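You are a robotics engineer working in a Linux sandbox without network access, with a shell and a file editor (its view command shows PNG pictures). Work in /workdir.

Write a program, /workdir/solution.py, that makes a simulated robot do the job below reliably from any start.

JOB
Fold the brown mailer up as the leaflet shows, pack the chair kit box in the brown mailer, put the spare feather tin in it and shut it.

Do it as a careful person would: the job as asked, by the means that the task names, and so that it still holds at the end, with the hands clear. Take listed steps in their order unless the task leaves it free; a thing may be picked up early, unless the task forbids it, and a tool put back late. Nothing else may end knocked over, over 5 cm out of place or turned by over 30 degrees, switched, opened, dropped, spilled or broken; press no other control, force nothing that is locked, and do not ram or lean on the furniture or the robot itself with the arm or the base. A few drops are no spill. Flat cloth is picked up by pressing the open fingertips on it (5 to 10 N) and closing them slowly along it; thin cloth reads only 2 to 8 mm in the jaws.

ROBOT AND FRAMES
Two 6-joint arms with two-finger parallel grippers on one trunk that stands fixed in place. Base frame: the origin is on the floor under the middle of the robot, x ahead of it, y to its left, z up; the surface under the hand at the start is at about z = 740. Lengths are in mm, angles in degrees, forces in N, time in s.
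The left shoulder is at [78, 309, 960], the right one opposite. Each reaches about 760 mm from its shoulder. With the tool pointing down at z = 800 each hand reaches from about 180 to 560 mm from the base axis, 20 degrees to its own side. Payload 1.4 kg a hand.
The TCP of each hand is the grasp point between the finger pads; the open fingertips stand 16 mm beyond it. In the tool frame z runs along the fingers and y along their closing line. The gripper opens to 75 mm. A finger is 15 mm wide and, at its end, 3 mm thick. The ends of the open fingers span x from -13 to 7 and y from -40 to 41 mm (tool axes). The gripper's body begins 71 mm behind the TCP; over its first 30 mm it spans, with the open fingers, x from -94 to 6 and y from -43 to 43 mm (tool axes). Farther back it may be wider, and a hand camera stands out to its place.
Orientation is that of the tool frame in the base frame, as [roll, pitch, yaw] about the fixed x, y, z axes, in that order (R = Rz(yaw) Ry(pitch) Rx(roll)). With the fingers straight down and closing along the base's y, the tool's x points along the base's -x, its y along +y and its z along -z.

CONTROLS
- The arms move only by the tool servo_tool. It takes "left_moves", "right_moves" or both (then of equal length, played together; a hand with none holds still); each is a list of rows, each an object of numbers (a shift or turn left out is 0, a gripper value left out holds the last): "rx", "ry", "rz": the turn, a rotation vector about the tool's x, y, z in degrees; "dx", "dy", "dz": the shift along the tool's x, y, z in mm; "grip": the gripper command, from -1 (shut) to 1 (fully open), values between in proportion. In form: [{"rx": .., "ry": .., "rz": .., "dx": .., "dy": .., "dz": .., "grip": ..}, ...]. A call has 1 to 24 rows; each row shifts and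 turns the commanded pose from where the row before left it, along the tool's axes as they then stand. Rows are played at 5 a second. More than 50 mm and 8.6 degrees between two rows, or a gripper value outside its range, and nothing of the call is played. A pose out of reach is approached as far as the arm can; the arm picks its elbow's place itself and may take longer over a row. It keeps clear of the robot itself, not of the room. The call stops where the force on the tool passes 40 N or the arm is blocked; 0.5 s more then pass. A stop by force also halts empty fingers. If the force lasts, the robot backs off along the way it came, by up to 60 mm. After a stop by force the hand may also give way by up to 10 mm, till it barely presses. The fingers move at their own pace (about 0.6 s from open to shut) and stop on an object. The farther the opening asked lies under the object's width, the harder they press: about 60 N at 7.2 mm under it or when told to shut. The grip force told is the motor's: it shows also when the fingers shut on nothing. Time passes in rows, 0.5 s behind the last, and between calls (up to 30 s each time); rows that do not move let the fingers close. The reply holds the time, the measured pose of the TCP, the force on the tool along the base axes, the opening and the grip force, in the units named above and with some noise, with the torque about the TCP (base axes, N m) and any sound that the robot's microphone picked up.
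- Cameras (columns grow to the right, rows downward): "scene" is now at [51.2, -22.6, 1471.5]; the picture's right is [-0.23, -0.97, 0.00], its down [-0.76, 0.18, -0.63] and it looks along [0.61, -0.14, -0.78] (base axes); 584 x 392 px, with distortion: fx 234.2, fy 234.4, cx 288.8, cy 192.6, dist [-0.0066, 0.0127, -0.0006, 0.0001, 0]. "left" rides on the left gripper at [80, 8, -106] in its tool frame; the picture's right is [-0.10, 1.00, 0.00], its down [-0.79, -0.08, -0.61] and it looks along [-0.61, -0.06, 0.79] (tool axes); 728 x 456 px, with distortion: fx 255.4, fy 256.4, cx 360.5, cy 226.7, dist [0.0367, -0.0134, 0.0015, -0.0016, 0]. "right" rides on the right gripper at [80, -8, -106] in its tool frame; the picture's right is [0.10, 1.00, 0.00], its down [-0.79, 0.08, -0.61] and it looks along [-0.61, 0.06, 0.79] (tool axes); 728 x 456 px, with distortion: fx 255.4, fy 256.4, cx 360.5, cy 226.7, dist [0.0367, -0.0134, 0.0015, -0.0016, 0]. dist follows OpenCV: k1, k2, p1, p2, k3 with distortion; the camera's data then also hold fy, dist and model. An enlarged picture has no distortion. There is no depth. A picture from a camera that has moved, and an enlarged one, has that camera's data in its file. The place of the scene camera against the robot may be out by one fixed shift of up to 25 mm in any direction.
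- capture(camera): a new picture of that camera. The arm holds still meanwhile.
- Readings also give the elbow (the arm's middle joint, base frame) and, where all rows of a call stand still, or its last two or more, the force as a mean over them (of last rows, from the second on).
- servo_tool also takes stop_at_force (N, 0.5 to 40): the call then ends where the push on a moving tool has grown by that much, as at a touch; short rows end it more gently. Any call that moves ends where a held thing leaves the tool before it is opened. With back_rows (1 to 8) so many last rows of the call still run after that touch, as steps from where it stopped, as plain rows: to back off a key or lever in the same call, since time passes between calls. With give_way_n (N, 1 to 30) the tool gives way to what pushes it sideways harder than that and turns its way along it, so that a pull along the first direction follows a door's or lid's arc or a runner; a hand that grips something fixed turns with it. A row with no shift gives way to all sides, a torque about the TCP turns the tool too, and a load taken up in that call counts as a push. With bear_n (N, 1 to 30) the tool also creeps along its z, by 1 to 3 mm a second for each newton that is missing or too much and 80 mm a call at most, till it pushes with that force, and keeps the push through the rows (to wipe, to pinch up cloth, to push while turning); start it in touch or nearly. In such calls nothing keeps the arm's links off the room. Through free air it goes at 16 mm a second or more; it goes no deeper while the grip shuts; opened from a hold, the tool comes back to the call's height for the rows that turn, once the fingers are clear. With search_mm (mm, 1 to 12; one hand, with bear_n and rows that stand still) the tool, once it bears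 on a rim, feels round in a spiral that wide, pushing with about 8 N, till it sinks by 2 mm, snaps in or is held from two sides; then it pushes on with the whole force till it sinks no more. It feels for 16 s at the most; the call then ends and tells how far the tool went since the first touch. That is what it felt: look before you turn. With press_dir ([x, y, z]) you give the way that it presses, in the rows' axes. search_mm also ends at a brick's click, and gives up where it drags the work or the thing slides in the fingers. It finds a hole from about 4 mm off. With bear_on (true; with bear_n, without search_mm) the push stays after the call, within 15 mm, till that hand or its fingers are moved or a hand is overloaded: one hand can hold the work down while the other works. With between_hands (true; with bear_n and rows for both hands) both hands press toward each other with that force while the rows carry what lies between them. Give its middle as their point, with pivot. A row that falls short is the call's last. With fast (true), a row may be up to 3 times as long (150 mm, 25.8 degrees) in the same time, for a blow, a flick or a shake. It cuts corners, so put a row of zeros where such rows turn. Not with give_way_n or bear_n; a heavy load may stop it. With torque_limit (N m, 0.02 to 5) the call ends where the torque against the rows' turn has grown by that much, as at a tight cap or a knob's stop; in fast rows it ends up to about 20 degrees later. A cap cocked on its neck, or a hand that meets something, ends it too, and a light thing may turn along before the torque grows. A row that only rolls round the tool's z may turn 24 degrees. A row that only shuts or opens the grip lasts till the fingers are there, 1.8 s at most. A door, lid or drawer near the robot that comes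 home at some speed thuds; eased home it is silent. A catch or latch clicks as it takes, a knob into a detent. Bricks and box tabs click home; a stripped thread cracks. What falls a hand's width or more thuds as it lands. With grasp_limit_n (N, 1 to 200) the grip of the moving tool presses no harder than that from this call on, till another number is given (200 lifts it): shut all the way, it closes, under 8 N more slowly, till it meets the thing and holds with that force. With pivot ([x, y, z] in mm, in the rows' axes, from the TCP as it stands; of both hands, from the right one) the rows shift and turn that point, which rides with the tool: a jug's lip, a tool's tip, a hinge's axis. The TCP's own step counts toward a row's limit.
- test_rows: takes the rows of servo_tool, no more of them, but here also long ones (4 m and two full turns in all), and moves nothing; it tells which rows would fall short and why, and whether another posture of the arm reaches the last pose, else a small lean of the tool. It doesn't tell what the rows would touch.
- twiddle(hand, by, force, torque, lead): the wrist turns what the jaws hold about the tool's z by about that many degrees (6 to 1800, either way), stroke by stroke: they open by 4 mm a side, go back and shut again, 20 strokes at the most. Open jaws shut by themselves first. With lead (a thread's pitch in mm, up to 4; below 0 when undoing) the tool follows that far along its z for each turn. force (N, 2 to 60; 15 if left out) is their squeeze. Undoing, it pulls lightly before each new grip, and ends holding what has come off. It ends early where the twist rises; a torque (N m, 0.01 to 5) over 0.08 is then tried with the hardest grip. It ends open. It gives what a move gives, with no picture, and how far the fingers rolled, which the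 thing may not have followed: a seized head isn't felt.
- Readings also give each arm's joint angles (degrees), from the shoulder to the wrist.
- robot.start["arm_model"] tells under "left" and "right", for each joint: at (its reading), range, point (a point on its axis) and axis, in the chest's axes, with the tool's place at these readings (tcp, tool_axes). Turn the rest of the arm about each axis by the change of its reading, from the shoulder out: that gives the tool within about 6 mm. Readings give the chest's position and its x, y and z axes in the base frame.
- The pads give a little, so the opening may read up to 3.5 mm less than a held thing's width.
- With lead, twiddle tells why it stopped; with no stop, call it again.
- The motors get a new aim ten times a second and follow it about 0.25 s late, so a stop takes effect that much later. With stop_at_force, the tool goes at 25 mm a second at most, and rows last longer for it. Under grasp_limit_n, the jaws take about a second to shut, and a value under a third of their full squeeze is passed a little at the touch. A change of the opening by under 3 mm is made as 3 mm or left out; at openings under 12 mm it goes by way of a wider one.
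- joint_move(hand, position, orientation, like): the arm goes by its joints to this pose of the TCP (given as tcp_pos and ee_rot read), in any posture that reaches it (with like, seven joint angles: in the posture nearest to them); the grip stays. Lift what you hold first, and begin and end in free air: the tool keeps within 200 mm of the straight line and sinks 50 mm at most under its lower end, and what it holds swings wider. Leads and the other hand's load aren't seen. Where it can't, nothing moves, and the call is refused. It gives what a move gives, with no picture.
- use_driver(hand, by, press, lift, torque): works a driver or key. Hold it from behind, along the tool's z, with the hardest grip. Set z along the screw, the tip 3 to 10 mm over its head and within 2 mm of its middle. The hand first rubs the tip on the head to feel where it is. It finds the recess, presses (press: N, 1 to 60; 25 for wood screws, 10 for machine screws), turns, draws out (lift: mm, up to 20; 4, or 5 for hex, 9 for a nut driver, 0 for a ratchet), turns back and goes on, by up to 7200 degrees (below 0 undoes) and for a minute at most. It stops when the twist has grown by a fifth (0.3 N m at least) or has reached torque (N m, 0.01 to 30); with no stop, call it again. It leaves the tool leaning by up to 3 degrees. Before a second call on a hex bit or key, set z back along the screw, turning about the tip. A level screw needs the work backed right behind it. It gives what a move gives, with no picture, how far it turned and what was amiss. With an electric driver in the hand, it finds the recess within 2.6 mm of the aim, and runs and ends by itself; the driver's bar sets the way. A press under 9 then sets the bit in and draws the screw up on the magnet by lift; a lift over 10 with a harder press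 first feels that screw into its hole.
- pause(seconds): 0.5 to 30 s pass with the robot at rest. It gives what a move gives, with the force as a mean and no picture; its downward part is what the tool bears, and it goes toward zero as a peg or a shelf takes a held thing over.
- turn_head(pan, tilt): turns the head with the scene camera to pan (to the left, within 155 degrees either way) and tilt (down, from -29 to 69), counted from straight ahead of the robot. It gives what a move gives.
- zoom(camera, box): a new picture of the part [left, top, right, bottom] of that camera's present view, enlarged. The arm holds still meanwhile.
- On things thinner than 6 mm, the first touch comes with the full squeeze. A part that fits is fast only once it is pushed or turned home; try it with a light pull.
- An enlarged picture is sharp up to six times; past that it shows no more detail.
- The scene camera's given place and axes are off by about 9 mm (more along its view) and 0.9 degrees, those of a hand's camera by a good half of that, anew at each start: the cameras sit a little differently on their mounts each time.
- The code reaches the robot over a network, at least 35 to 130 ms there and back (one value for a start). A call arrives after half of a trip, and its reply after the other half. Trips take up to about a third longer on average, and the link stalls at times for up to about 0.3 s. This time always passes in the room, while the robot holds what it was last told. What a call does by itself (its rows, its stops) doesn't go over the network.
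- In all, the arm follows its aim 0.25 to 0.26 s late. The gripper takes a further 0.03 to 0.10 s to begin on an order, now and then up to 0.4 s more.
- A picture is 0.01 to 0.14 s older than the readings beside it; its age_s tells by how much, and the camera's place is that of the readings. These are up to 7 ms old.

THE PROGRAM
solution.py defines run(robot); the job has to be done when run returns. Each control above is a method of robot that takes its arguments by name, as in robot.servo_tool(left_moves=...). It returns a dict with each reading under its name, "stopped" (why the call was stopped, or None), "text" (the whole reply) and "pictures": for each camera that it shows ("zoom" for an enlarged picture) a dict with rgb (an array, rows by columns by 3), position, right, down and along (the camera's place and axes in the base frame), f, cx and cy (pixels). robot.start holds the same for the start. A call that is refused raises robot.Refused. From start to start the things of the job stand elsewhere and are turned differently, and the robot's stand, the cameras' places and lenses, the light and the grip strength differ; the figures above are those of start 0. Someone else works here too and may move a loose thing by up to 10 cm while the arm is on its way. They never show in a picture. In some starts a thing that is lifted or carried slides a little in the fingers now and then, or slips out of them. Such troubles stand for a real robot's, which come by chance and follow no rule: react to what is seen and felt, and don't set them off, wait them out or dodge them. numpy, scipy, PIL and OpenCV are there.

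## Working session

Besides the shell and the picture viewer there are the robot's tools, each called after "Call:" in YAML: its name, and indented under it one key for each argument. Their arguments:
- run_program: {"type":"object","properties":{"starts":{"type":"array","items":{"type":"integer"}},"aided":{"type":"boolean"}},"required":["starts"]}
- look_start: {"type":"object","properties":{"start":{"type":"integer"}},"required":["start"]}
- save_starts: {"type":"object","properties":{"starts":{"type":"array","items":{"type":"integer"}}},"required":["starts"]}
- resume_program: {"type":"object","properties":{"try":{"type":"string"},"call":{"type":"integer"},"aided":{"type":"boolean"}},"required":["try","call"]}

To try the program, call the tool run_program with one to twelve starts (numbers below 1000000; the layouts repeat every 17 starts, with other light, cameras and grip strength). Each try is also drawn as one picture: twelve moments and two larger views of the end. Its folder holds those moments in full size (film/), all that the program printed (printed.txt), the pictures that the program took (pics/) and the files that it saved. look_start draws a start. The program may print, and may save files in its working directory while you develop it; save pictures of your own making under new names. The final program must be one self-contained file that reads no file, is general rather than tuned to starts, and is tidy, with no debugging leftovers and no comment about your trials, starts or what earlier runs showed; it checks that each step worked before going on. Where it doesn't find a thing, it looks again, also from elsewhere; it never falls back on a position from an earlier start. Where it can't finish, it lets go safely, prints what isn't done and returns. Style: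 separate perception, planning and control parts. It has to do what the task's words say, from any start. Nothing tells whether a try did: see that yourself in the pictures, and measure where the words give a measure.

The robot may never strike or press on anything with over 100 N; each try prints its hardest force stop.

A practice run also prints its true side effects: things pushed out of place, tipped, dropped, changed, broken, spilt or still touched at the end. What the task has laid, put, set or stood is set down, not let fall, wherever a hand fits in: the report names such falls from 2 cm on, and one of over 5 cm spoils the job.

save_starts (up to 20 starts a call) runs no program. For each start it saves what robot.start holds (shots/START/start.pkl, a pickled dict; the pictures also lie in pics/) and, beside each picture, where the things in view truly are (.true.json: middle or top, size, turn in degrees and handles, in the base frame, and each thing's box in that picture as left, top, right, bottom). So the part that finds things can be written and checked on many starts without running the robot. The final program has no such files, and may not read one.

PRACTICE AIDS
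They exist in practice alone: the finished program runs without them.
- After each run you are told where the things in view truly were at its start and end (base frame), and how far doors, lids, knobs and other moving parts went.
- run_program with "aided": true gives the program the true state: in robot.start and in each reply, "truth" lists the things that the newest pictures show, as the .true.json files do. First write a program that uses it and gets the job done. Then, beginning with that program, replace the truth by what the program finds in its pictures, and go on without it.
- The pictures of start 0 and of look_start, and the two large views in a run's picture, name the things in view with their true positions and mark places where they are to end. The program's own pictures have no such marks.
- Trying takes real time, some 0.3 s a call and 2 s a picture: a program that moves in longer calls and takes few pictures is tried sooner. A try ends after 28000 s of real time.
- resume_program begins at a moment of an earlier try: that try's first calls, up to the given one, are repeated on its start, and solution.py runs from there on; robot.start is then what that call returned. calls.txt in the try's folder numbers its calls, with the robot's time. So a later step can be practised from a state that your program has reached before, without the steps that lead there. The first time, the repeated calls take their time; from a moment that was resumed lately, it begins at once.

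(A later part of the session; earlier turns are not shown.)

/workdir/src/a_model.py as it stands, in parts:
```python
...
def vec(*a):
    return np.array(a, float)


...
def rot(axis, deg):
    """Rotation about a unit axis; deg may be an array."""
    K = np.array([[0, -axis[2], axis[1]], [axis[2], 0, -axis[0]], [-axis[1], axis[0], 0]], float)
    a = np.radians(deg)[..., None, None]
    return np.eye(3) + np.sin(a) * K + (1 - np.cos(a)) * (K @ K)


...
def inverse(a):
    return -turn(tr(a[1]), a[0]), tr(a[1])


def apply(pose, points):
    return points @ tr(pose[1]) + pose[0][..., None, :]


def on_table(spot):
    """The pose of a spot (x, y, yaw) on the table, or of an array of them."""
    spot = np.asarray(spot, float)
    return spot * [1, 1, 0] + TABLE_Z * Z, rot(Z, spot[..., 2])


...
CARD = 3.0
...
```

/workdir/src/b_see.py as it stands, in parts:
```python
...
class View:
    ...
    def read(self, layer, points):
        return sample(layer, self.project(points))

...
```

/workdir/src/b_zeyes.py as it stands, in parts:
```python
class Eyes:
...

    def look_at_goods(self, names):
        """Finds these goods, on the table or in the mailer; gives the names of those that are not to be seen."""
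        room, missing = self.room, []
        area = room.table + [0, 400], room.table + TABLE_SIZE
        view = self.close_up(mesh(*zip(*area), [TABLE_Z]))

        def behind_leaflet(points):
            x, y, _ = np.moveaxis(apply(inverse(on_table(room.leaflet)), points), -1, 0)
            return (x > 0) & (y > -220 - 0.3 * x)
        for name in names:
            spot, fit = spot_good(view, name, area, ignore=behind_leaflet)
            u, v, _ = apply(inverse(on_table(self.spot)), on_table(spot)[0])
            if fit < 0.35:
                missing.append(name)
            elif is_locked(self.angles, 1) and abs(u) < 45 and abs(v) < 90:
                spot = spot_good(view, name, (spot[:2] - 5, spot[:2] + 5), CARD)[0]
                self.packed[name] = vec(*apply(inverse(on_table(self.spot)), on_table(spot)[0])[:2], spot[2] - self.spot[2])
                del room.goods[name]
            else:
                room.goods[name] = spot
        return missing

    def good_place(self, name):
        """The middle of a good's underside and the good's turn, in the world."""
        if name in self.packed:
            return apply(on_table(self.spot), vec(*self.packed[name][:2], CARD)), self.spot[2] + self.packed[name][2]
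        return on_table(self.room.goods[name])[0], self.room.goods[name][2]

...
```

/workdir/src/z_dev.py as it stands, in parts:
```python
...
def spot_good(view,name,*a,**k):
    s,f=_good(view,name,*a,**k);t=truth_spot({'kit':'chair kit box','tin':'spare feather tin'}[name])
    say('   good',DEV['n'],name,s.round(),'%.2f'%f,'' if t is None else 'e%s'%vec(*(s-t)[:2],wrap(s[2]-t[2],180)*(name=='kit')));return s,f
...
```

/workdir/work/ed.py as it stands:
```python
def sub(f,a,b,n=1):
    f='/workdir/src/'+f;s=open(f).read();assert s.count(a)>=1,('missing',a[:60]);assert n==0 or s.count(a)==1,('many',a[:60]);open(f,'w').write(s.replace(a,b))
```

```bash
cd /workdir; cat src/c_plan.py; echo; echo -----; cat src/z_dev.py
```

```text
# ======================================================================================
# Planning: where the work fits, and the ways through free air
# ======================================================================================

AMPLE = 10
SIGHTINGS = 12
PARKED = {hand: solve(hand, (vec(215, 520 * s, 1000), tool(55 * s, 0))) for hand, s in SIDE.items()}


class Room:
    """The table and the things on and around it that the hands and the mailer must keep off."""

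    def __init__(self, table, leaflet):
        self.table, self.leaflet, self.goods = table, leaflet, {}

    def gap(self, points, goods=()):
        """Distance from the leaflet with its stand, the wall behind the table, the clutter to its right, and these goods."""
        x, y, z = np.moveaxis(apply(inverse(on_table(self.leaflet)), points), -1, 0)
        beyond = np.stack([z * sind(30) - x * cosd(30), x - 215, np.abs(y) - 212, z - 260], -1)
        gaps = [norm(np.maximum(beyond, 0)) + np.minimum(beyond.max(-1), 0), self.table[0] + TABLE_SIZE[0] - points[..., 0],
                np.maximum(points[..., 1] - self.table[1] + 70, z - 15)]
        return np.min(gaps + [self.good_gap(name, points) for name in goods], 0)

    def good_gap(self, name, points):
        half = SIZES[name] / 2
        return box_gap(apply(inverse(on_table(self.goods[name])), points) - Z * half[2], half)

    def inside(self, points):
        """How far points lie inside the table's edges."""
        return -box_gap(points[..., :2] - self.table - TABLE_SIZE / 2, TABLE_SIZE / 2)


def joint_aim(calibration, key, place=WORLD):
    """The joint readings at a key, and the aim beyond them at which the soft arm gives the key's force."""
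    p, R = chain(place, key[:2])
    contact = TIP + Y * key.finger * (key.width / 2 + 1)
    q = calibration.joints_for((p - R @ contact, R))
    return q, pressing(calibration.hand, q, contact, turn(place[1], key.force))


def least(checks, count, floor=-12):
    """The least of several margins for each of count cases; hopeless cases are not examined further."""
    margin = np.full(count, float(AMPLE))
    for check in checks[::3] + checks[1::3] + checks[2::3]:
        alive = np.flatnonzero(margin > floor)
        if len(alive):
            margin[alive] = np.minimum(margin[alive], check(alive))
    return margin


class Planner:
    """Judges places and ways by their margin: the least of the gaps (mm) and of the joints' reserves (degrees)."""

    def __init__(self, calibrations, room):
        self.calibrations, self.room = calibrations, room

    def key_margin(self, hand, key, shape, spots, goods=(), beside=None):
        """The margin of one key with the mailer at each spot, while the other hand is at the key beside."""
        place, calibration = on_table(spots), self.calibrations[hand]
        q, aim = joint_aim(calibration, key, place)
        points, radii = arm_shape(hand, calibration.posture(q), key.width)
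        arm = points[:, -ARM_BALLS:]
        card = card_gap(stacked(panel_poses({**shape, **key.card})), apply(inverse(place), arm).reshape(-1, 3))
        margins = [joint_margin(q), joint_margin(aim) + 2, trunk_gap(hand, aim, key.width) - 4,
                   (self.room.gap(points, goods) - radii).min(-1) - 12,
                   (np.minimum(card.reshape(len(spots), -1), arm[..., 2] - TABLE_Z) - radii[-ARM_BALLS:]).min(-1) + 2]
        if key.force[2] < -7 and key.p[2] < 10:
            margins.append(self.room.inside(chain(place, key[:2])[0]) - 6)
        if beside:
            other = self.calibrations[OTHER[hand]]
            others, sizes = arm_shape(OTHER[hand], other.posture(joint_aim(other, beside, place)[0]), beside.width)
            margins += [(norm(a[:, -ARM_BALLS:, None] - b[:, None, ::2]) - radii[-ARM_BALLS:, None] - sizes[::2]).min((1, 2)) - 15
                        for a, b in ((points, others), (others, points))]
        return np.min(margins, 0)

    def card_margin(self, shape, spots, goods=()):
        place = on_table(spots)
        return np.minimum(self.room.gap(apply(place, card_points(shape)), goods).min(-1) - 8, self.room.inside(place[0]) - 25)

    def margin(self, stage, spots, goods=()):
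        spots = np.atleast_2d(spots)
        work = [(OTHER[stage.hand], key, None) for key in stage.holds]
        work += [(stage.hand, key, stage.holds[-1] if stage.holds and i % 3 == 1 else None) for i, key in enumerate(stage.keys)]
        return least([lambda i: self.card_margin(stage.shape, spots[i], goods)]
                     + [lambda i, job=job: self.key_margin(*job[:2], stage.shape, spots[i], goods, job[2]) for job in work], len(spots))

    def best_spot(self, stage):
        def merit(spots):
            return self.margin(stage, spots) - apart(spots, stage.best) / 45
        best = stage.best
        if self.margin(stage, best)[0] < AMPLE - 2:
            for spots in (mesh(range(-70, 71, 14), range(-270, 141, 22), range(-21, 29, 7)), mesh(range(-9, 10, 3), range(-15, 16, 5), range(-4, 5, 2))):
                best = best + spots[merit(best + spots).argmax()]
        return best

    def will_do(self, stage, now, best, lenience):
        """Whether the mailer is nearly as well off where it is as at the best spot."""
        here, there = self.margin(stage, [now, best])
        return apart(now, stage.best) < apart(best, stage.best) + 28 + 6 * lenience and here > min(there, 8) - 3 - 2 * lenience

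    def in_the_way(self, margin):
        """The goods that spoil a margin, which is given as a function of the goods that count."""
        return [name for name in self.room.goods if margin([name])[0] < min(margin([])[0], 3)]

    def parking_places(self, name):
        """Free places for a good at the left end of the table, where no stage needs the room."""
        points = mesh(range(230, 480, 35), range(305, 480, 35), [TABLE_Z])
        others = [other for other in self.room.goods if other != name]
        return points[(self.room.inside(points) > 60) & (self.room.gap(points + 10 * Z, others) > 85)]

    def drag(self, shape, start, end):
        """The hand and the key that can best slide the flat blank between two spots."""
        return max(product(SIDE, DRAG_KEYS), key=lambda way: self.leg_margin(way[0], [way[1]], shape, start, end)[0])

    def front_wall_place(self, now):
        """A stance for the front wall, and where the flat blank has to be dragged for it."""
        for spots in (now[None], now + mesh(range(-140, 141, 14), range(-140, 141, 20), [0])):
            best = -np.inf, None, None, None
            for stance in STANCES if len(spots) == 1 else [s for s in STANCES if abs(s.v) > 50]:
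                margin = self.margin(front_wall_stage(stance), spots)
                merit = margin - apart(spots, now) / 40 - abs(stance.tilt) / 8
                if merit.max() > best[0]:
                    best = merit.max(), stance, spots[merit.argmax()], margin[merit.argmax()]
            if best[3] > 4:
                break
        return best[1:3]

    def leg_margin(self, hand, keys, shape, starts, ends, goods=()):
        """The margin of moving the mailer straight between spots with a hand at these keys."""
        starts, ends = np.broadcast_arrays(np.atleast_2d(starts), ends)
        allowance = np.maximum(6 - self.card_margin(shape, starts, goods), 0)
        checks = []
        for t in np.linspace(0, 1, 7):
            spots = starts + (ends - starts) * t
            checks.append(lambda i, spots=spots, t=t: self.card_margin(shape, spots[i], goods) + allowance[i] * (1 - t) + 2)
            checks += [lambda i, spots=spots, key=key: self.key_margin(hand, key, shape, spots[i], goods) for key in keys]
        return least(checks, len(starts), -4)

    def carries(self, clamps, shape, start, goal):
        """One or two legs (clamp, end spot) that take the mailer to the goal; the clamps come in order of preference."""
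        def rate(starts, ends):
            margins = np.array([np.minimum(self.leg_margin(c.hand, [c.key, clamp_entry(c, shape)[0]], shape, starts, ends), 5)
                                - i / 20 for i, c in enumerate(clamps)])
            return margins.max(0), margins.argmax(0)
        (margin,), (choice,) = rate(start, goal)
        if margin > 1:
            return [(clamps[choice], goal)]
        vias = (start + goal) / 2 + mesh(range(-60, 61, 30), range(-100, 101, 40), np.array([-0.5, -0.25, 0, 0.25, 0.5]) * (goal - start)[2])
        (first, a), (second, b) = rate(start, vias), rate(vias, goal)
        i = np.argmax(np.minimum(first, second) - (apart(vias, start) + apart(vias, goal)) / 200)
        if max(margin, min(first[i], second[i])) < -3:
            raise Trouble('no way was found to move the mailer')
        return [(clamps[a[i]], vias[i]), (clamps[b[i]], goal)] if min(first[i], second[i]) > margin else [(clamps[choice], goal)]

    def viewpoints(self, hand, mount, spot, random):
        """Widely differing joint angles from which a hand's camera sees the flat blank, in an order with short ways."""
        n = 6000
        R = rot(Z, random.uniform(-180, 180, n)) @ rot(Y, 180 - random.uniform(0, 68, n)) @ rot(Z, random.uniform(-180, 180, n))
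        along = turn(R, mount[1][:, 2])
        target = apply(on_table(spot), random.uniform([-10, -90, 0], [120, 90, 0], (n, 3)))
        p = target - along * random.uniform(230, 380, (n, 1)) - R @ mount[0]
        q = self.calibrations[hand].joints_for((p, R))
        q = q[(along[:, 2] < -0.6) & (joint_margin(q) > 10) & (q[:, 2] < 150) & (p[:, 0] > 240) & (p[:, 2] < 1000)]
        points, radii = arm_shape(hand, self.calibrations[hand].posture(q), 75)
        clear = (np.minimum(self.room.gap(points) - 60, points[..., 2] - TABLE_Z - 85) - radii).min(-1)
        q = q[(clear > 0) & (trunk_gap(hand, q, 75) > 20) & ((points[..., 1] * SIDE[hand] - radii).min(-1) > -420)]
        if len(q) < 2 * SIGHTINGS:
            raise Trouble(f'the {hand} hand cannot look at the blank')
        chosen = [PARKED[hand]]
        for _ in range(SIGHTINGS + 6):
            chosen.append(q[norm((q[:, None] - chosen) * [1.5, 1.5, 1.5, 1, 1, 0.6]).min(1).argmax()])
        for i in range(1, SIGHTINGS):
            chosen[i:SIGHTINGS + 1] = sorted(chosen[i:SIGHTINGS + 1], key=lambda q: np.abs(q - chosen[i - 1]).max())
        return chosen[1:]


class Space:
    """Free air as it is at one moment for one hand, between the room, the mailer and the other arm."""

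    def __init__(self, planner, hand, spot, angles, other_arm, goods):
        self.hand, self.calibration, self.room, self.goods = hand, planner.calibrations[hand], planner.room, goods
        self.doubt = 0 if self.calibration.fitted else 35
        self.to_mailer, self.card, rim = inverse(on_table(spot)), stacked(panel_poses(angles)), card_points(angles)
        self.extent = rim.min(0) - 70, rim.max(0) + 70
        points, radii = other_arm
        self.other_hand, self.other_balls = cKDTree(points[radii == 0]), (points[radii > 0], radii[radii > 0])

    def clearance(self, q, width):
        points, radii = arm_shape(self.hand, self.calibration.posture(q), width, True)
        local = apply(self.to_mailer, points)
        gaps = np.minimum(self.room.gap(points) - 10, local[..., 2])
        near = ((local > self.extent[0]) & (local < self.extent[1])).all(-1)
        gaps[near] = np.minimum(gaps[near], card_gap(self.card, local[near]))
        for name in self.goods:
            gaps = np.minimum(gaps, self.room.good_gap(name, points))
        some = (radii > 0) | (np.arange(len(radii)) % 4 == 0)
        other = np.minimum(self.other_hand.query(points[:, some], distance_upper_bound=110)[0],
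                           (norm(points[:, some, None] - self.other_balls[0]) - self.other_balls[1]).min(-1))
        return np.min([(gaps - radii).min(-1) - self.doubt, (other - radii[some]).min(-1) - 18, trunk_gap(self.hand, q, width) + 4], 0)

    def route(self, start, goal, width, random, need=16):
        """Joint angles to pass, in straight lines, from start to goal."""
        ends = np.array([start, goal])
        at_ends = self.clearance(ends, width)

        def free(a, b):
            samples = random.permutation(np.linspace(a, b, int(np.abs(a - b).max() / 2.5) + 3)[1:-1])
            for q in np.split(samples, [4, 14]):
                needs = np.minimum((at_ends - 2 + 0.3 * np.abs(q[:, None] - ends).max(-1)).min(-1), need)
                if len(q) and (self.clearance(q, width) < needs).any():
                    return False
            return True
        if free(start, goal):
            return [goal]
        p, R = forward(self.hand, ends)[:2]
        vias = [q for lift in (60 * Z, -70 * R[:, :, 2], 140 * Z) for q in solve(self.hand, (p + lift, R))]
        vias += [start + (goal - start) * random.random() + random.normal(size=6) * (5 + i / 14) for i in range(600)]
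        reached = [], []
        for via in vias:
            via = np.clip(via, JOINT_RANGE[:, 0] + 3, JOINT_RANGE[:, 1] - 3)
            if self.clearance(via[None], width)[0] < need:
                continue
            links = [free(end, via) for end in ends]
            if all(links):
                return [via, goal]
            for side in np.flatnonzero(links):
                reached[side].append(via)
                for partner in sorted(reached[1 - side], key=lambda q: norm(q - via))[:5]:
                    if free(via, partner):
                        return ([partner, via] if side else [via, partner]) + [goal]
        raise Trouble(f'no free way was found for the {self.hand} hand')

    def carry(self, name, start, yaw, opening, ends):
        """The keys (in the world) that grasp a good and take it, low over the table, along the best of these ends.

        An end is a list of points for the good and its azimuth at them, or None where any will do.
        """
        options = []
        for tilt, turned, (points, final) in product((15, 0, 28), range(0, 360, 180 if name == 'kit' else 30), ends):
            azimuth = turned + (yaw if name == 'kit' else final or 0)
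            for spin in (0, 40, -40) if final is None else wrap(final - azimuth) + np.array([0, 360, -360]):
                if abs(spin) < 270:
                    low = [grasp_key(start + 30 * Z + (points[0] - start - 30 * Z) * t, azimuth + spin * t, tilt) for t in np.linspace(0, 1, 8)]
                    keys = [grasp_key(start, azimuth, tilt)] + low + [grasp_key(point, azimuth + spin, tilt) for point in points[1:]]
                    options.append((keys, abs(spin) / 90 + norm(points[0] - start) / 150 + (tilt > 20) * 2))
        poses = [np.array([[key[i] for key in [shifted(keys[0], 70 * Z)] + keys] for keys, cost in options]) for i in (0, 1)]
        q = self.calibration.joints_for((poses[0] - poses[1] @ TIP, poses[1]))
        merit = np.minimum(joint_margin(q).min(-1), 16) - [cost for keys, cost in options]
        best = -np.inf, None
        for i in np.argsort(-merit)[:60]:
            if merit[i] > best[0]:
                gaps = np.r_[self.clearance(q[i, :2], opening), self.clearance(q[i, 2:], RELEASE)] + 10 * (poses[0][i, :, 2] < TABLE_Z + 20)
                best = max(best, (min(merit[i], gaps.min() - options[i][1]), i))
        if best[0] < -4:
            raise Trouble(f'no way was found to carry the {name}')
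        return options[best[1]][0]

-----


# ---------------------------------------------------------------- DEV TAIL
import pickle, time, glob, os, traceback
np.set_printoptions(precision=1, suppress=True, linewidth=190)
DEV = dict(n=0, truth=None, G=None, states={}, log=[], t0=time.time())
def pname(n):
    w=n.replace('brown mailer','').split();s={'left':1,'right':-1}.get(w[0]);r=' '.join(w[1:] if s else w)
    r={'front wall':'front','back wall':'back','tuck flap':'tuck','outer wall':'outer','wall top':'top','inner wall':'inner','lid wing':'wing'}.get(r,r)
    return (r,s) if s else r
def short(n): return n[:2] if isinstance(n,str) else 'rl'[n[1]>0]+''.join(w[0] for w in n[0].split())
def tidy(s): return re.sub(r'\[ ','[',re.sub(r'\.(?=[ \]])','',re.sub(' +',' ',s)))
LOG=open('dev.txt','w')
def say(*a):
    LOG.write(tidy(' '.join(map(str,a)))+'\n');LOG.flush()
class Spy:
    def __init__(s,robot): s.r=robot;s.start=robot.start;s.Refused=robot.Refused
    def __getattr__(s,name):
        def call(**k):
            DEV['n']+=1;r=getattr(s.r,name)(**k)
            if r.get('truth'):
                DEV['truth']=r['truth']
                for t in r['truth']:
                    if 'brown' not in t['name'] and 'centre' in t:
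                        c=vec(*t['centre']);o=DEV.setdefault(t['name'],c)
                        if norm(c-o)>1.6 and not DEV.get('carrying'): say('   MOVED',DEV['n'],t['name'],o,c-o);DEV[t['name']]=c
            if 'time_s' in r: DEV['time']=r['time_s']
            if name=='servo_tool':
                for l in r['text'].split('\n'):
                    if re.search('stopped|heard|out of reach|refused',l): say('   >>',DEV['n'],l[:170])
            return r
        return call
def truth_spot(name='brown mailer'):
    t=[t for t in DEV['truth'] or [] if t['name']==name]
    if not t: return None
    s=vec(*t[0]['centre'][:2],t[0]['yaw']+90*(name=='brown mailer'))
    if DEV['G'] is None: return s
    return vec(*chain(DEV['G'],on_table(s))[0][:2],wrap(s[2]+rvec(DEV['G'][1])[2]))
def truth_angles(): return {pname(t['name']):t['now'] for t in DEV['truth'] or [] if 'now' in t}
def report(eyes):
    T=truth_angles();s=truth_spot();o=[]
    for n in PANELS:
        b=eyes.angles.get(n,0)
        if abs(b)>2 or abs(T.get(n,0))>2: o.append('%s%.0f'%(short(n),b)+('(%.0f)'%T[n] if n in T and abs(T[n]-b)>2.5 else '?'*(bool(T) and n not in T)))
    return '%s%s %s'%(eyes.spot.round(),'' if s is None else ' e%s'%(eyes.spot-s),' '.join(o))
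_track=track_mailer
def track_mailer(*a):
    t=_track(*a);DEV['fits'].append('%.2f:%.0f'%(t.fit,t.score))
    v=a[0].view;pickle.dump(dict(n=DEV['n'],picture=v.picture if DEV.get('last')!=DEV['n'] else None,pose=v.pose,arms=DEV['arms'] if DEV.get('last')!=DEV['n'] else None,args=a[1:],got=tuple(t),ts=truth_spot(),ta=truth_angles()),LOOKS);LOOKS.flush();DEV['last']=DEV['n']
    return t
LOOKS=open('looks.pkl','wb')
DEV['fits']=[]
_look=Eyes.look
def look(s,*a,**k):
    DEV['fits']=[];DEV['arms']=[tuple(np.float32(x) for x in s.rig.shape(h)) for h in SIDE]
    try: _look(s,*a,**k)
    finally: say('  look',DEV['n'],'/'.join(DEV['fits']),report(s))
Eyes.look=look
_survey=Eyes.survey
def survey(s,*a):
    try: _survey(s,*a)
    except Trouble as e: say('survey',a,e);raise
    t=truth_spot()
    if t is not None: DEV['G']=chain(on_table(s.spot),inverse(on_table(t)))
    say('survey',s.spot,'leaflet',s.room.leaflet,'table',s.room.table,s.room.goods)
Eyes.survey=survey
_good=spot_good
def spot_good(view,name,*a,**k):
    s,f=_good(view,name,*a,**k);t=truth_spot({'kit':'chair kit box','tin':'spare feather tin'}[name])
    say('   good',DEV['n'],name,s.round(),'%.2f'%f,'' if t is None else 'e%s'%vec(*(s-t)[:2],wrap(s[2]-t[2],180)*(name=='kit')));return s,f
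_fit=fit_calibration
def fit_calibration(h,S):
    c,m=_fit(h,S);say('  cal',h,len(S),'misfit',m,'offsets',c.values[0],'base',c.values[4]);return c,m
_sight=Eyes.sighting
def sighting(s,h):
    try: return _sight(s,h)
    except Trouble as e: say('   sighting',DEV['n'],e);raise
Eyes.sighting=sighting
_play=Rig.play
def play(s,hand,aims,**k):
    try: _play(s,hand,aims,**k)
    finally:
        if DEV.get('eyes') is not None and DEV['eyes'].spot is not None:
            P=inverse(on_table(DEV['eyes'].spot));c=s.calibrations[hand];a=chain(P,c.posture(solve(hand,s.pose(hand)))[:2]);b=chain(P,c.posture(solve(hand,s.aims[hand][:2]))[:2])
            fr=[f for f in traceback.extract_stack() if f.name not in('play','move','grip','move_hold','travel','go','go_to')][-1]
            say('     .',DEV['n'],fr.name,hand[0],len(aims),'tip',(a[0]+a[1]@TIP).round(),'lead',(b[0]+b[1]@TIP-a[0]-a[1]@TIP).round(),'%.1f'%norm(rvec(a[1].T@b[1])),'F',(P[1]@s.reading[hand+'_force']).round(),'w',s.width(hand))
Rig.play=play
for _n in ('take','carry','set_aside','recover'):
    def _wrap(f,n):
        def g(s,*a): say('  ',n,DEV['n'],*[tuple(x) if isinstance(x,tuple) else x for x in a]);return f(s,*a)
        return g
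    setattr(Hands,_n,_wrap(getattr(Hands,_n),_n))
_transfer=Hands.transfer
def transfer(s,*a):
    DEV['carrying']=True
    try: _transfer(s,*a)
    finally: DEV['carrying']=False
Hands.transfer=transfer
def plain(job,index):
    e,h=job.eyes,job.hands
    return dict(index=index,cal={k:c.values if c.fitted else None for k,c in job.rig.calibrations.items()},aims={k:tuple(a) for k,a in job.rig.aims.items()},
      reading={k:v for k,v in job.rig.reading.items() if k not in('pictures','truth')},mounts=e.mounts,fix=e.fix,wide=(e.wide.picture,e.wide.pose),spot=e.spot,angles=dict(e.angles),
      room=(e.room.table,e.room.leaflet,dict(e.room.goods)),hold=h.hold and (tuple(h.hold.clamp),)+tuple(h.hold[1:]),packed=dict(e.packed),laid=set(job.laid),G=DEV['G'])
def restore(robot,S):
    job=Job.__new__(Job);real=robot.start;robot.start=dict(S['reading'],pictures={h:S['wide'][0] for h in SIDE});job.__init__(robot);e=job.eyes
    for k,v in S['cal'].items():
        if v is not None: job.rig.calibrations[k]=Calibration(k,v)
    job.rig.aims={k:Aim(*a) for k,a in S['aims'].items()};e.mounts,e.fix,e.spot,e.angles=S['mounts'],S['fix'],S['spot'],S['angles']
    e.wide=View(*S['wide']).balance(TABLE_MIDDLE);e.room=Room(*S['room'][:2]);e.room.goods=S['room'][2];job.hands=Hands(job.rig,e)
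    job.hands.hold=S['hold'] and Hold(Clamp(*S['hold'][0]),*S['hold'][1:]);e.packed=S['packed'];job.laid=S.get('laid',set());DEV['G']=S['G'];return job
def run(robot):
    robot=Spy(robot);index=0
    if CFG.get('resume'):
        name,call=CFG['resume'];S=pickle.load(open(glob.glob('/workdir/runs/%s*/states.pkl'%name)[0],'rb'))[call];DEV['n']=call;job=restore(robot,S);index=S['index']
    else:
        job=Job(robot);job.survey()
    DEV['eyes']=job.eyes;titles=[st.title for st in job.steps()];fails=0
    def save(i): DEV['states'][DEV['n']]=plain(job,i);pickle.dump(DEV['states'],open('states.pkl','wb'))
    def attempt(st):
        i=titles.index(st.title);save(i)
        if i>=CFG.get('until',99): raise SystemExit('until')
        def action():
            nonlocal fails
            say('STEP',i,st.title,'call',DEV['n'],'t=%s'%DEV.get('time'),'real %.0f'%(time.time()-DEV['t0']),job.eyes.packed or '');print(i,end=' ')
            try: st.action()
            except Trouble as e:
                say('TROUBLE',DEV['n'],e,[f.name for f in traceback.extract_tb(e.__traceback__)][2:]);fails+=1
                if fails>CFG.get('fails',99): raise SystemExit('trouble %s'%e)
                raise
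        Job.attempt(job,st._replace(action=action))
    job.attempt=attempt
    try:
        if CFG.get('test'): return CFG['test'](job)
        job.work();save(99);print('TODO' if job.todo() else 'DONE',[st.title for st in job.todo()[:1]])
    except (Trouble,SystemExit) as e: print('GAVE UP',e);say('GAVE UP',e)
    except Exception as e: say(traceback.format_exc()[-900:]);raise
    say('END',DEV['n'],DEV.get('time'),'real %.0f'%(time.time()-DEV['t0']),report(job.eyes))
```

```bash
cd /workdir; cat src/d_move.py
```

```text
# ======================================================================================
# Control
# ======================================================================================

Aim = namedtuple('Aim', 'p R opening')


def row_between(a, b):
    values = np.r_[a.R.T @ (b.p - a.p), rvec(a.R.T @ b.R), np.clip(b.opening / 37.5 - 1, -1, 1)]
    return dict(zip(('dx', 'dy', 'dz', 'rx', 'ry', 'rz', 'grip'), values.tolist()))


def straight(a, b, step, degrees):
    n = steps_needed(a, b, step, degrees)
    return [Aim(*between(a, b, k / n), a.opening + (b.opening - a.opening) * k / n) for k in range(1, n + 1)]


class Rig:
    """Turns keys into rows. Rows are relative, so it keeps what each hand was last told."""

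    def __init__(self, robot):
        self.robot, self.reading, self.clicks = robot, robot.start, 0
        self.calibrations = {hand: Calibration(hand) for hand in SIDE}
        self.aims = {hand: Aim(*self.pose(hand), self.width(hand)) for hand in SIDE}

    def pose(self, hand):
        return vec(*self.reading[hand + '_tcp_pos']), Rotation.from_euler('xyz', self.reading[hand + '_ee_rot'], degrees=True).as_matrix()

    def width(self, hand):
        return self.reading[hand + '_width']

    def shape(self, hand):
        return arm_shape(hand, self.calibrations[hand].posture(solve(hand, self.pose(hand))), self.width(hand), True)

    def note(self, reply):
        self.reading = reply
        self.clicks += bool(re.search(r'heard.*click', reply['text']))
        return reply['text']

    def pause(self, seconds):
        self.note(self.robot.pause(seconds=seconds))

    def play(self, hand, aims, pinching=False, **options):
        """Plays the aims; card that slips out of a mere pinch is no reason to give up."""
        slips = 0
        while aims:
            batch, aims = aims[:24], aims[24:]
            rows = [row_between(a, b) for a, b in zip([self.aims[hand]] + batch, batch)]
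            text = self.note(self.robot.servo_tool(**{hand + '_moves': rows}, **options))
            self.aims[hand] = batch[-1]
            if self.reading['stopped']:
                holding, row = self.aims[OTHER[hand]], re.search(r'stopped in row (\d+)', text)
                self.aims = {h: Aim(*self.pose(h), min(self.aims[h].opening, self.width(h)) if h == hand else holding.opening) for h in SIDE}
                if not (pinching and row and 'left the tool' in text and slips < 4):
                    raise Trouble(f'the {hand} hand was stopped: {self.reading["stopped"]}')
                self.play(OTHER[hand], straight(self.aims[OTHER[hand]], holding, 10, 5))
                slips, rest = slips + 1, batch[int(row.group(1)) - 1:] + aims
                aims = straight(self.aims[hand]._replace(opening=rest[0].opening), rest[0], 9, 5) + rest[1:]
            elif 'out of reach' in text:
                self.aims[hand] = Aim(*self.pose(hand), batch[-1].opening)
                raise Trouble(f'the {hand} hand fell short')

    def move(self, hand, keys, step=12, degrees=5, **options):
        """Through keys that are given in the world."""
        aims = [self.aims[hand]]
        for key in spread(list(keys), step, degrees):
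            aim = Aim(*forward(hand, joint_aim(self.calibrations[hand], key)[1])[:2], asked_opening(key))
            aims += straight(aims[-1], aim, 1.4 * step, 1.4 * degrees)
        self.play(hand, aims[1:], **options)

    def grip(self, hand, openings, **options):
        self.play(hand, [self.aims[hand]._replace(opening=opening) for opening in openings], **options)
        return self.width(hand)

    def travel(self, hand, route, opening):
        """Along straight lines in joint space, through free air, where the hand has to end up as it is told."""
        for goal in route:
            start = solve(hand, self.aims[hand][:2])
            p, R = forward(hand, np.linspace(start, goal, 51))[:2]
            pace = max(norm(np.diff(p, axis=0)).max() / 46, norm(rvec(tr(R[:-1]) @ R[1:])).max() / 8.2)
            p, R = forward(hand, np.linspace(start, goal, int(50 * pace) + 2)[1:])[:2]
            self.play(hand, [Aim(*pose, opening) for pose in zip(p, R)])
        aim = self.aims[hand]
        if steps_needed(self.pose(hand), aim, 8, 2.5) > 1:
            self.aims[hand] = Aim(*self.pose(hand), opening)
            self.play(hand, straight(self.aims[hand], aim, 20, 5))

    def stow(self, hand):
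        """From the start, before anything is known of the room: towards the shoulder, then out of the camera's view."""
        (p, R), centre = self.pose(hand), shoulder(hand)
        out = (p - centre) * [1, 1, 0]
        near = centre + out * min(1, 270 / norm(out)) + (max(p[2], 990) - centre[2]) * Z
        self.travel(hand, [solve(hand, (near, R)), PARKED[hand]], 75)

    def back_off(self, hand):
        """Out of whatever touch the hand is in: the load off, the fingers a little wider, and back the way they point."""
        p, R = self.pose(hand)
        width = self.width(hand)
        opening = min(75, width + 22) if width > 1 else 0
        aims = straight(self.aims[hand], Aim(p, R, self.aims[hand].opening), 12, 5) + [Aim(p, R, opening)] * 4
        self.play(hand, aims + straight(aims[-1], Aim(p - 60 * R[:, 2] + 15 * Z, R, opening), 15, 5), pinching=True)


Hold = namedtuple('Hold', 'clamp spot angles')


class Hands:
    """What all steps need: ways through free air, a hold on the mailer, and putting it and the goods where they suit."""

    def __init__(self, rig, eyes):
        self.rig, self.eyes = rig, eyes
        self.planner = Planner(rig.calibrations, eyes.room)
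        self.random = np.random.default_rng(0)
        self.hold = None

    def move(self, hand, keys, *pace, **options):
        """Through keys of the mailer's frame."""
        self.rig.move(hand, [placed(key, self.eyes.spot) for key in keys], *pace, **options)

    def move_hold(self, keys, *pace):
        self.rig.move(self.hold.clamp.hand, [placed(key, self.hold.spot) for key in keys], *pace)

    def space(self, hand, but=None):
        goods = [name for name in self.eyes.room.goods if name != but]
        return Space(self.planner, hand, self.eyes.spot, self.eyes.angles, self.rig.shape(OTHER[hand]), goods)

    def go(self, hand, q, opening):
        start = solve(hand, self.rig.aims[hand][:2])
        self.rig.travel(hand, self.space(hand).route(start, q, max(opening, self.rig.width(hand)), self.random), opening)

    def go_to(self, hand, key):
        self.go(hand, joint_aim(self.rig.calibrations[hand], placed(key, self.eyes.spot))[0], key.width)

    def approach(self, hand, key):
        """Goes to a key; a mailer that no hand holds is then checked to be still in its place."""
        spot = self.eyes.spot
        self.go_to(hand, key)
        if not self.hold:
            self.eyes.look()
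            if apart(spot, self.eyes.spot) > 14:
                raise Trouble('the mailer has moved')

    def parked(self, hand):
        return np.abs(solve(hand, self.rig.aims[hand][:2]) - PARKED[hand]).max() < 4

    def park(self, *hands):
        for hand in hands:
            if not self.parked(hand):
                self.go(hand, PARKED[hand], self.rig.aims[hand].opening)

    def calibrate(self, hand):
        spot, sightings = self.eyes.spot, []
        for q in self.planner.viewpoints(hand, self.eyes.mounts[hand], spot, self.random):
            if len(sightings) < SIGHTINGS:
                self.go(hand, q, 75)
                with suppress(Trouble):
                    sightings.append(self.eyes.sighting(hand))
        self.park(hand)
        self.eyes.look()
        if apart(spot, self.eyes.spot) > 6 or len(sightings) < SIGHTINGS - 3:
            raise Trouble('the blank has moved, or was seen too seldom')
        calibration, misfit = fit_calibration(hand, sightings)
        if np.median(misfit) > 2:
            raise Trouble('the sightings disagree')
        self.rig.calibrations[hand] = calibration

    # ------------------------------------------------------------ holding and moving the mailer

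    def let_go(self):
        if self.hold:
            above, astride = clamp_entry(self.hold.clamp, self.hold.angles)
            self.move_hold([self.hold.clamp.key, astride, above], 14)
            if not any(is_locked(self.eyes.angles, s) for s in (1, -1)):
                self.eyes.angles['front'] = self.hold.angles['front']
            self.hold = None

    def stand_clear(self):
        """Both hands away from the table, and a new look at all that is on it."""
        if not all(map(self.parked, SIDE)):
            self.let_go()
            self.park(*SIDE)
            self.eyes.look(springy(self.eyes.angles, 10))
            self.eyes.look_at_goods(list(self.eyes.room.goods))

    def take(self, clamp):
        if self.hold and self.hold.clamp == clamp:
            return
        self.stand_clear()
        above, astride = clamp_entry(clamp, self.eyes.angles)
        self.approach(clamp.hand, above)
        self.hold = Hold(clamp, self.eyes.spot, dict(self.eyes.angles))
        self.move(clamp.hand, [above, astride, clamp.key], 14, grasp_limit_n=40)
        if not 1 < self.rig.grip(clamp.hand, [clamp.key.width + 13] * 4 + [0] * 4) < clamp.key.width + 5:
            raise Trouble('the fingers missed the wall')
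        self.move_hold([pinned(clamp.key)], 5)
        if clamp.wall == 'front':
            self.eyes.angles['front'] = 90
        self.eyes.look()

    def carry(self, end):
        """Takes the held mailer to a spot, just off the table."""
        key, start = self.hold.clamp.key, self.hold.spot
        goal = start + end - self.eyes.spot
        way = [placed(shifted(key, 10 * Z), spot) for spot in np.linspace(start, goal, int(apart(start, goal) / 20) + 2)]
        self.rig.move(self.hold.clamp.hand, [placed(key, start)] + way + [placed(k, goal) for k in (key, pinned(key))], 20, 4)
        self.hold, self.eyes.spot = self.hold._replace(spot=goal), end
        self.eyes.look({name: reach for name, reach in springy(self.eyes.angles, 6).items() if name != 'front'})

    def prepare(self, stage):
        """Puts the mailer where the stage has room, the goods out of its way, and the holding hand in its place."""
        planner, best, carried = self.planner, self.planner.best_spot(stage), 0
        for _ in range(9):
            spot, shape, held = self.eyes.spot, self.eyes.angles, self.hold and self.hold.clamp
            clamp, end = None, spot
            if not planner.will_do(stage, spot, best, carried):
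                locked = [side_clamp('right')] if is_locked(shape, -1) else []
                clamp, end = planner.carries([c for c in (held, stage.clamp) if c] + locked + FRONT_CLAMPS, shape, spot, best)[0]
            goods = planner.in_the_way(lambda names: planner.margin(stage, best if clamp else spot, names))
            if clamp:
                goods += planner.in_the_way(lambda names: planner.leg_margin(clamp.hand, [clamp.key], shape, spot, end, names))
            if goods:
                self.set_aside(goods[0])
            elif clamp:
                self.take(clamp)
                self.park(OTHER[clamp.hand])
                self.carry(end)
                carried += end is best
            elif held == stage.clamp:
                return
            elif stage.clamp:
                self.take(stage.clamp)
            else:
                self.stand_clear()
        raise Trouble('the mailer could not be put in place')

    def place_blank(self):
        """Slides the flat blank under two fingertips till a hand can get at its front wall; gives the stance for that."""
        planner = self.planner
        for _ in range(10):
            spot, shape = self.eyes.spot, self.eyes.angles
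            stance, goal = planner.front_wall_place(spot)
            goods = planner.in_the_way(lambda names: planner.margin(front_wall_stage(stance), goal, names))
            distance = norm(goal - spot)
            if distance > 0:
                way = (goal - spot) / distance
                end = spot + way * min(1.2 * distance + 8, 110)
                hand, key = planner.drag(shape, spot, end)
                goods += planner.in_the_way(lambda names: planner.leg_margin(hand, [key], shape, spot, end, names))
            if goods:
                self.set_aside(goods[0])
            elif distance == 0:
                self.park(OTHER[stance.hand])
                return stance
            else:
                self.park(OTHER[hand])
                self.approach(hand, shifted(key, 30 * Z))
                pull = [placed(key, at)._replace(force=key.force + 3 * way) for at in (self.eyes.spot, end)]
                lift = [placed(k, end) for k in (key, shifted(key, 3 * Z), shifted(key, 60 * Z))]
                self.rig.move(hand, [placed(k, self.eyes.spot) for k in touch_down(key)] + pull + lift, 9)
                self.eyes.spot = spot + 0.7 * (end - spot)
                self.eyes.look(reach=40)
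        raise Trouble('the blank could not be slid into place')

    # ------------------------------------------------------------ the goods

    def pick_up(self, name, ends):
        """Grasps a good with the left hand; gives the keys that take it on to the best of these ends."""
        eyes = self.eyes
        (point, yaw), opening = eyes.good_place(name), RELEASE + 2 if name in eyes.packed else 75
        keys = self.space('left', name).carry(name, point, yaw, opening, ends)
        self.go('left', joint_aim(self.rig.calibrations['left'], shifted(opened(keys[0], opening), 70 * Z))[0], opening)
        seen = eyes.good_near(eyes.hand_view('left')[0], name, point, 14)
        turned = 0 if seen is None or name == 'tin' else wrap(seen[2] - yaw, 180)
        if seen is None or abs(turned) > 12:
            raise Trouble(f'the {name} is not where it was')
        grasp, lift = (tipped(key, rot(Z, turned), point, (seen - point) * [1, 1, 0]) for key in keys[:2])
        self.rig.move('left', [shifted(opened(grasp, opening), 35 * Z), opened(grasp, opening)], 14)
        eyes.packed.pop(name, None)
        eyes.room.goods[name] = seen
        if abs(self.rig.grip('left', [0] * 6, grasp_limit_n=GRIP_FORCE[name]) - SIZES[name][1] + 1) > 4:
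            raise Trouble(f'the {name} is not in the fingers')
        return [lift] + keys[2:]

    def transfer(self, name, ends):
        """Takes a good to the best of these ends, sets it down there and looks where it has come to lie."""
        *way, last = self.pick_up(name, ends)
        self.rig.move('left', way + [shifted(last, 18 * Z)], 20)
        self.rig.move('left', [last], 4)
        self.rig.grip('left', [RELEASE] * 3)
        self.rig.move('left', [shifted(opened(last, RELEASE), 100 * Z)], 15)
        self.eyes.room.goods[name] = vec(*last.p[:2], np.degrees(np.arctan2(*last.R[1::-1, 0])))
        self.stand_clear()

    def set_aside(self, name):
        self.stand_clear()
        self.transfer(name, [([point + 30 * Z, point - 2 * Z], None) for point in self.planner.parking_places(name)])

    def recover(self):
        """Frees both hands, the working one first, and looks at everything anew."""
        holder = self.hold and self.hold.clamp.hand
        for hand in sorted(SIDE, key=lambda hand: hand == holder):
            with suppress(Trouble):
                if hand == holder:
                    self.let_go()
                elif not self.parked(hand):
                    self.rig.back_off(hand)
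        if self.hold:
            self.hold = None
            self.rig.back_off(holder)
        with suppress(Trouble):
            self.eyes.look(springy(self.eyes.angles, 60))
        self.park(*SIDE)
        self.eyes.look(springy(self.eyes.angles, 60))
        self.eyes.look_at_goods(list(self.eyes.room.goods))
```

```bash
cd /workdir; python - <<'P'
exec(open('work/ed.py').read())
sub('b_zeyes.py',"u, v, _ = apply(inverse(on_table(self.spot)), on_table(spot)[0])\n","u, v, _ = self.in_mailer(spot)\n")
sub('b_zeyes.py',"""                spot = spot_good(view, name, (spot[:2] - 5, spot[:2] + 5), CARD)[0]
                self.packed[name] = vec(*apply(inverse(on_table(self.spot)), on_table(spot)[0])[:2], spot[2] - self.spot[2])
""","""                self.packed[name] = self.in_mailer(spot_good(view, name, (spot[:2] - 5, spot[:2] + 5), CARD)[0])
""")
sub('b_zeyes.py',"""    def look_at_goods(self, names):""","""    def in_mailer(self, spot):
        return (spot - self.spot) @ rot(Z, self.spot[2])

    def look_at_goods(self, names):""")
sub('b_zeyes.py',"return apply(on_table(self.spot), vec(*self.packed[name][:2], CARD)), self.spot[2]","return apply(on_table(self.spot), vec(*self.packed[name][:2], CARD))[0], self.spot[2]")
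P
grep -n "apply(" src/*.py | grep -v "card_points\|points\b" | cut -c1-190; cat work/lay.py | head -40; ls shots | head -30
```

```text
src/a_model.py:215:        return Posture(*chain(self.base, raw[:2]), apply(self.base, raw.joints), raw.axes @ self.base[1].T)
src/a_model.py:259:    camera = apply(posture, np.linspace([0, 0, -121], [86, 8 * SIDE[hand], -121], 6))
src/a_model.py:408:    return np.vstack([apply(pose, CARD_RIMS[name]) for name, pose in panel_poses(angles).items()])
src/b_see.py:290:        eye = apply(inverse(on_table(spot)), self.view.pose[0][None])[0].astype(np.float32)
src/b_zeyes.py:105:            return apply(on_table(self.spot), vec(*self.packed[name][:2], CARD))[0], self.spot[2] + self.packed[name][2]
src/c_plan.py:64:        card = card_gap(stacked(panel_poses({**shape, **key.card})), apply(inverse(place), arm).reshape(-1, 3))
src/c_plan.py:161:        target = apply(on_table(spot), random.uniform([-10, -90, 0], [120, 90, 0], (n, 3)))
src/e_job.py:212:        hands.transfer(name, [(apply(on_table(eyes.spot), way), eyes.spot[2] - 90)])
LAY=pickle.load(open('/workdir/work/lay.pkl','rb'))
LAY[13]['leaflet']=vec(530,305,0);LAY[14]['leaflet']=vec(465,343,0);LAY[16]['leaflet']=vec(520,190,0)
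CAL0={h:Calibration(h,Calibration.USUAL*0) for h in SIDE}
def planner(i):
    L=LAY[i];room=Room(L['table'],L['leaflet']);room.goods={n:L[n] for n in SIZES};return Planner({h:Calibration(h) for h in SIDE},room)
def detail(P,hand,key,shape,spot):
    place,c=on_table(spot),P.calibrations[hand];q,aim=joint_aim(c,key,place);pts,r=arm_shape(hand,c.posture(q),key.width)
    m=np.minimum(q-JOINT_RANGE[:,0],JOINT_RANGE[:,1]-q);g=P.room.gap(pts)-r;zz=(pts[:,2]-r-740)[r>0]
    cg=card_gap(stacked(panel_poses({**shape,**key.card})),apply(inverse(place),pts[-ARM_BALLS:]))-r[-ARM_BALLS:]
    return 'j%d %.0f/%.0f trunk %.0f room %.0f low %.0f(%d) card %.0f(%d)'%(m.argmin()+1,m.min(),joint_margin(aim),trunk_gap(hand,aim,key.width),g.min(),zz.min(),zz.argmin(),cg.min(),cg.argmin())
def explain(P,st,spot,lim=8):
    spot=np.array(spot,float);print(' card %.0f'%P.card_margin(st.shape,spot[None])[0])
    for h,ks,b in((st.hand,st.keys,st.holds[-1] if st.holds else None),(OTHER[st.hand],st.holds,None)):
        for i,k in enumerate(ks):
            m=P.key_margin(h,k,st.shape,spot[None],(),b)[0]
            if m<lim: print(' ',h,i,k.p.round(),'%.0f'%m,detail(P,h,k,st.shape,spot))
0
1
10
11
12
13
14
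15
16
2
3
4
5
6
7
8
9
```

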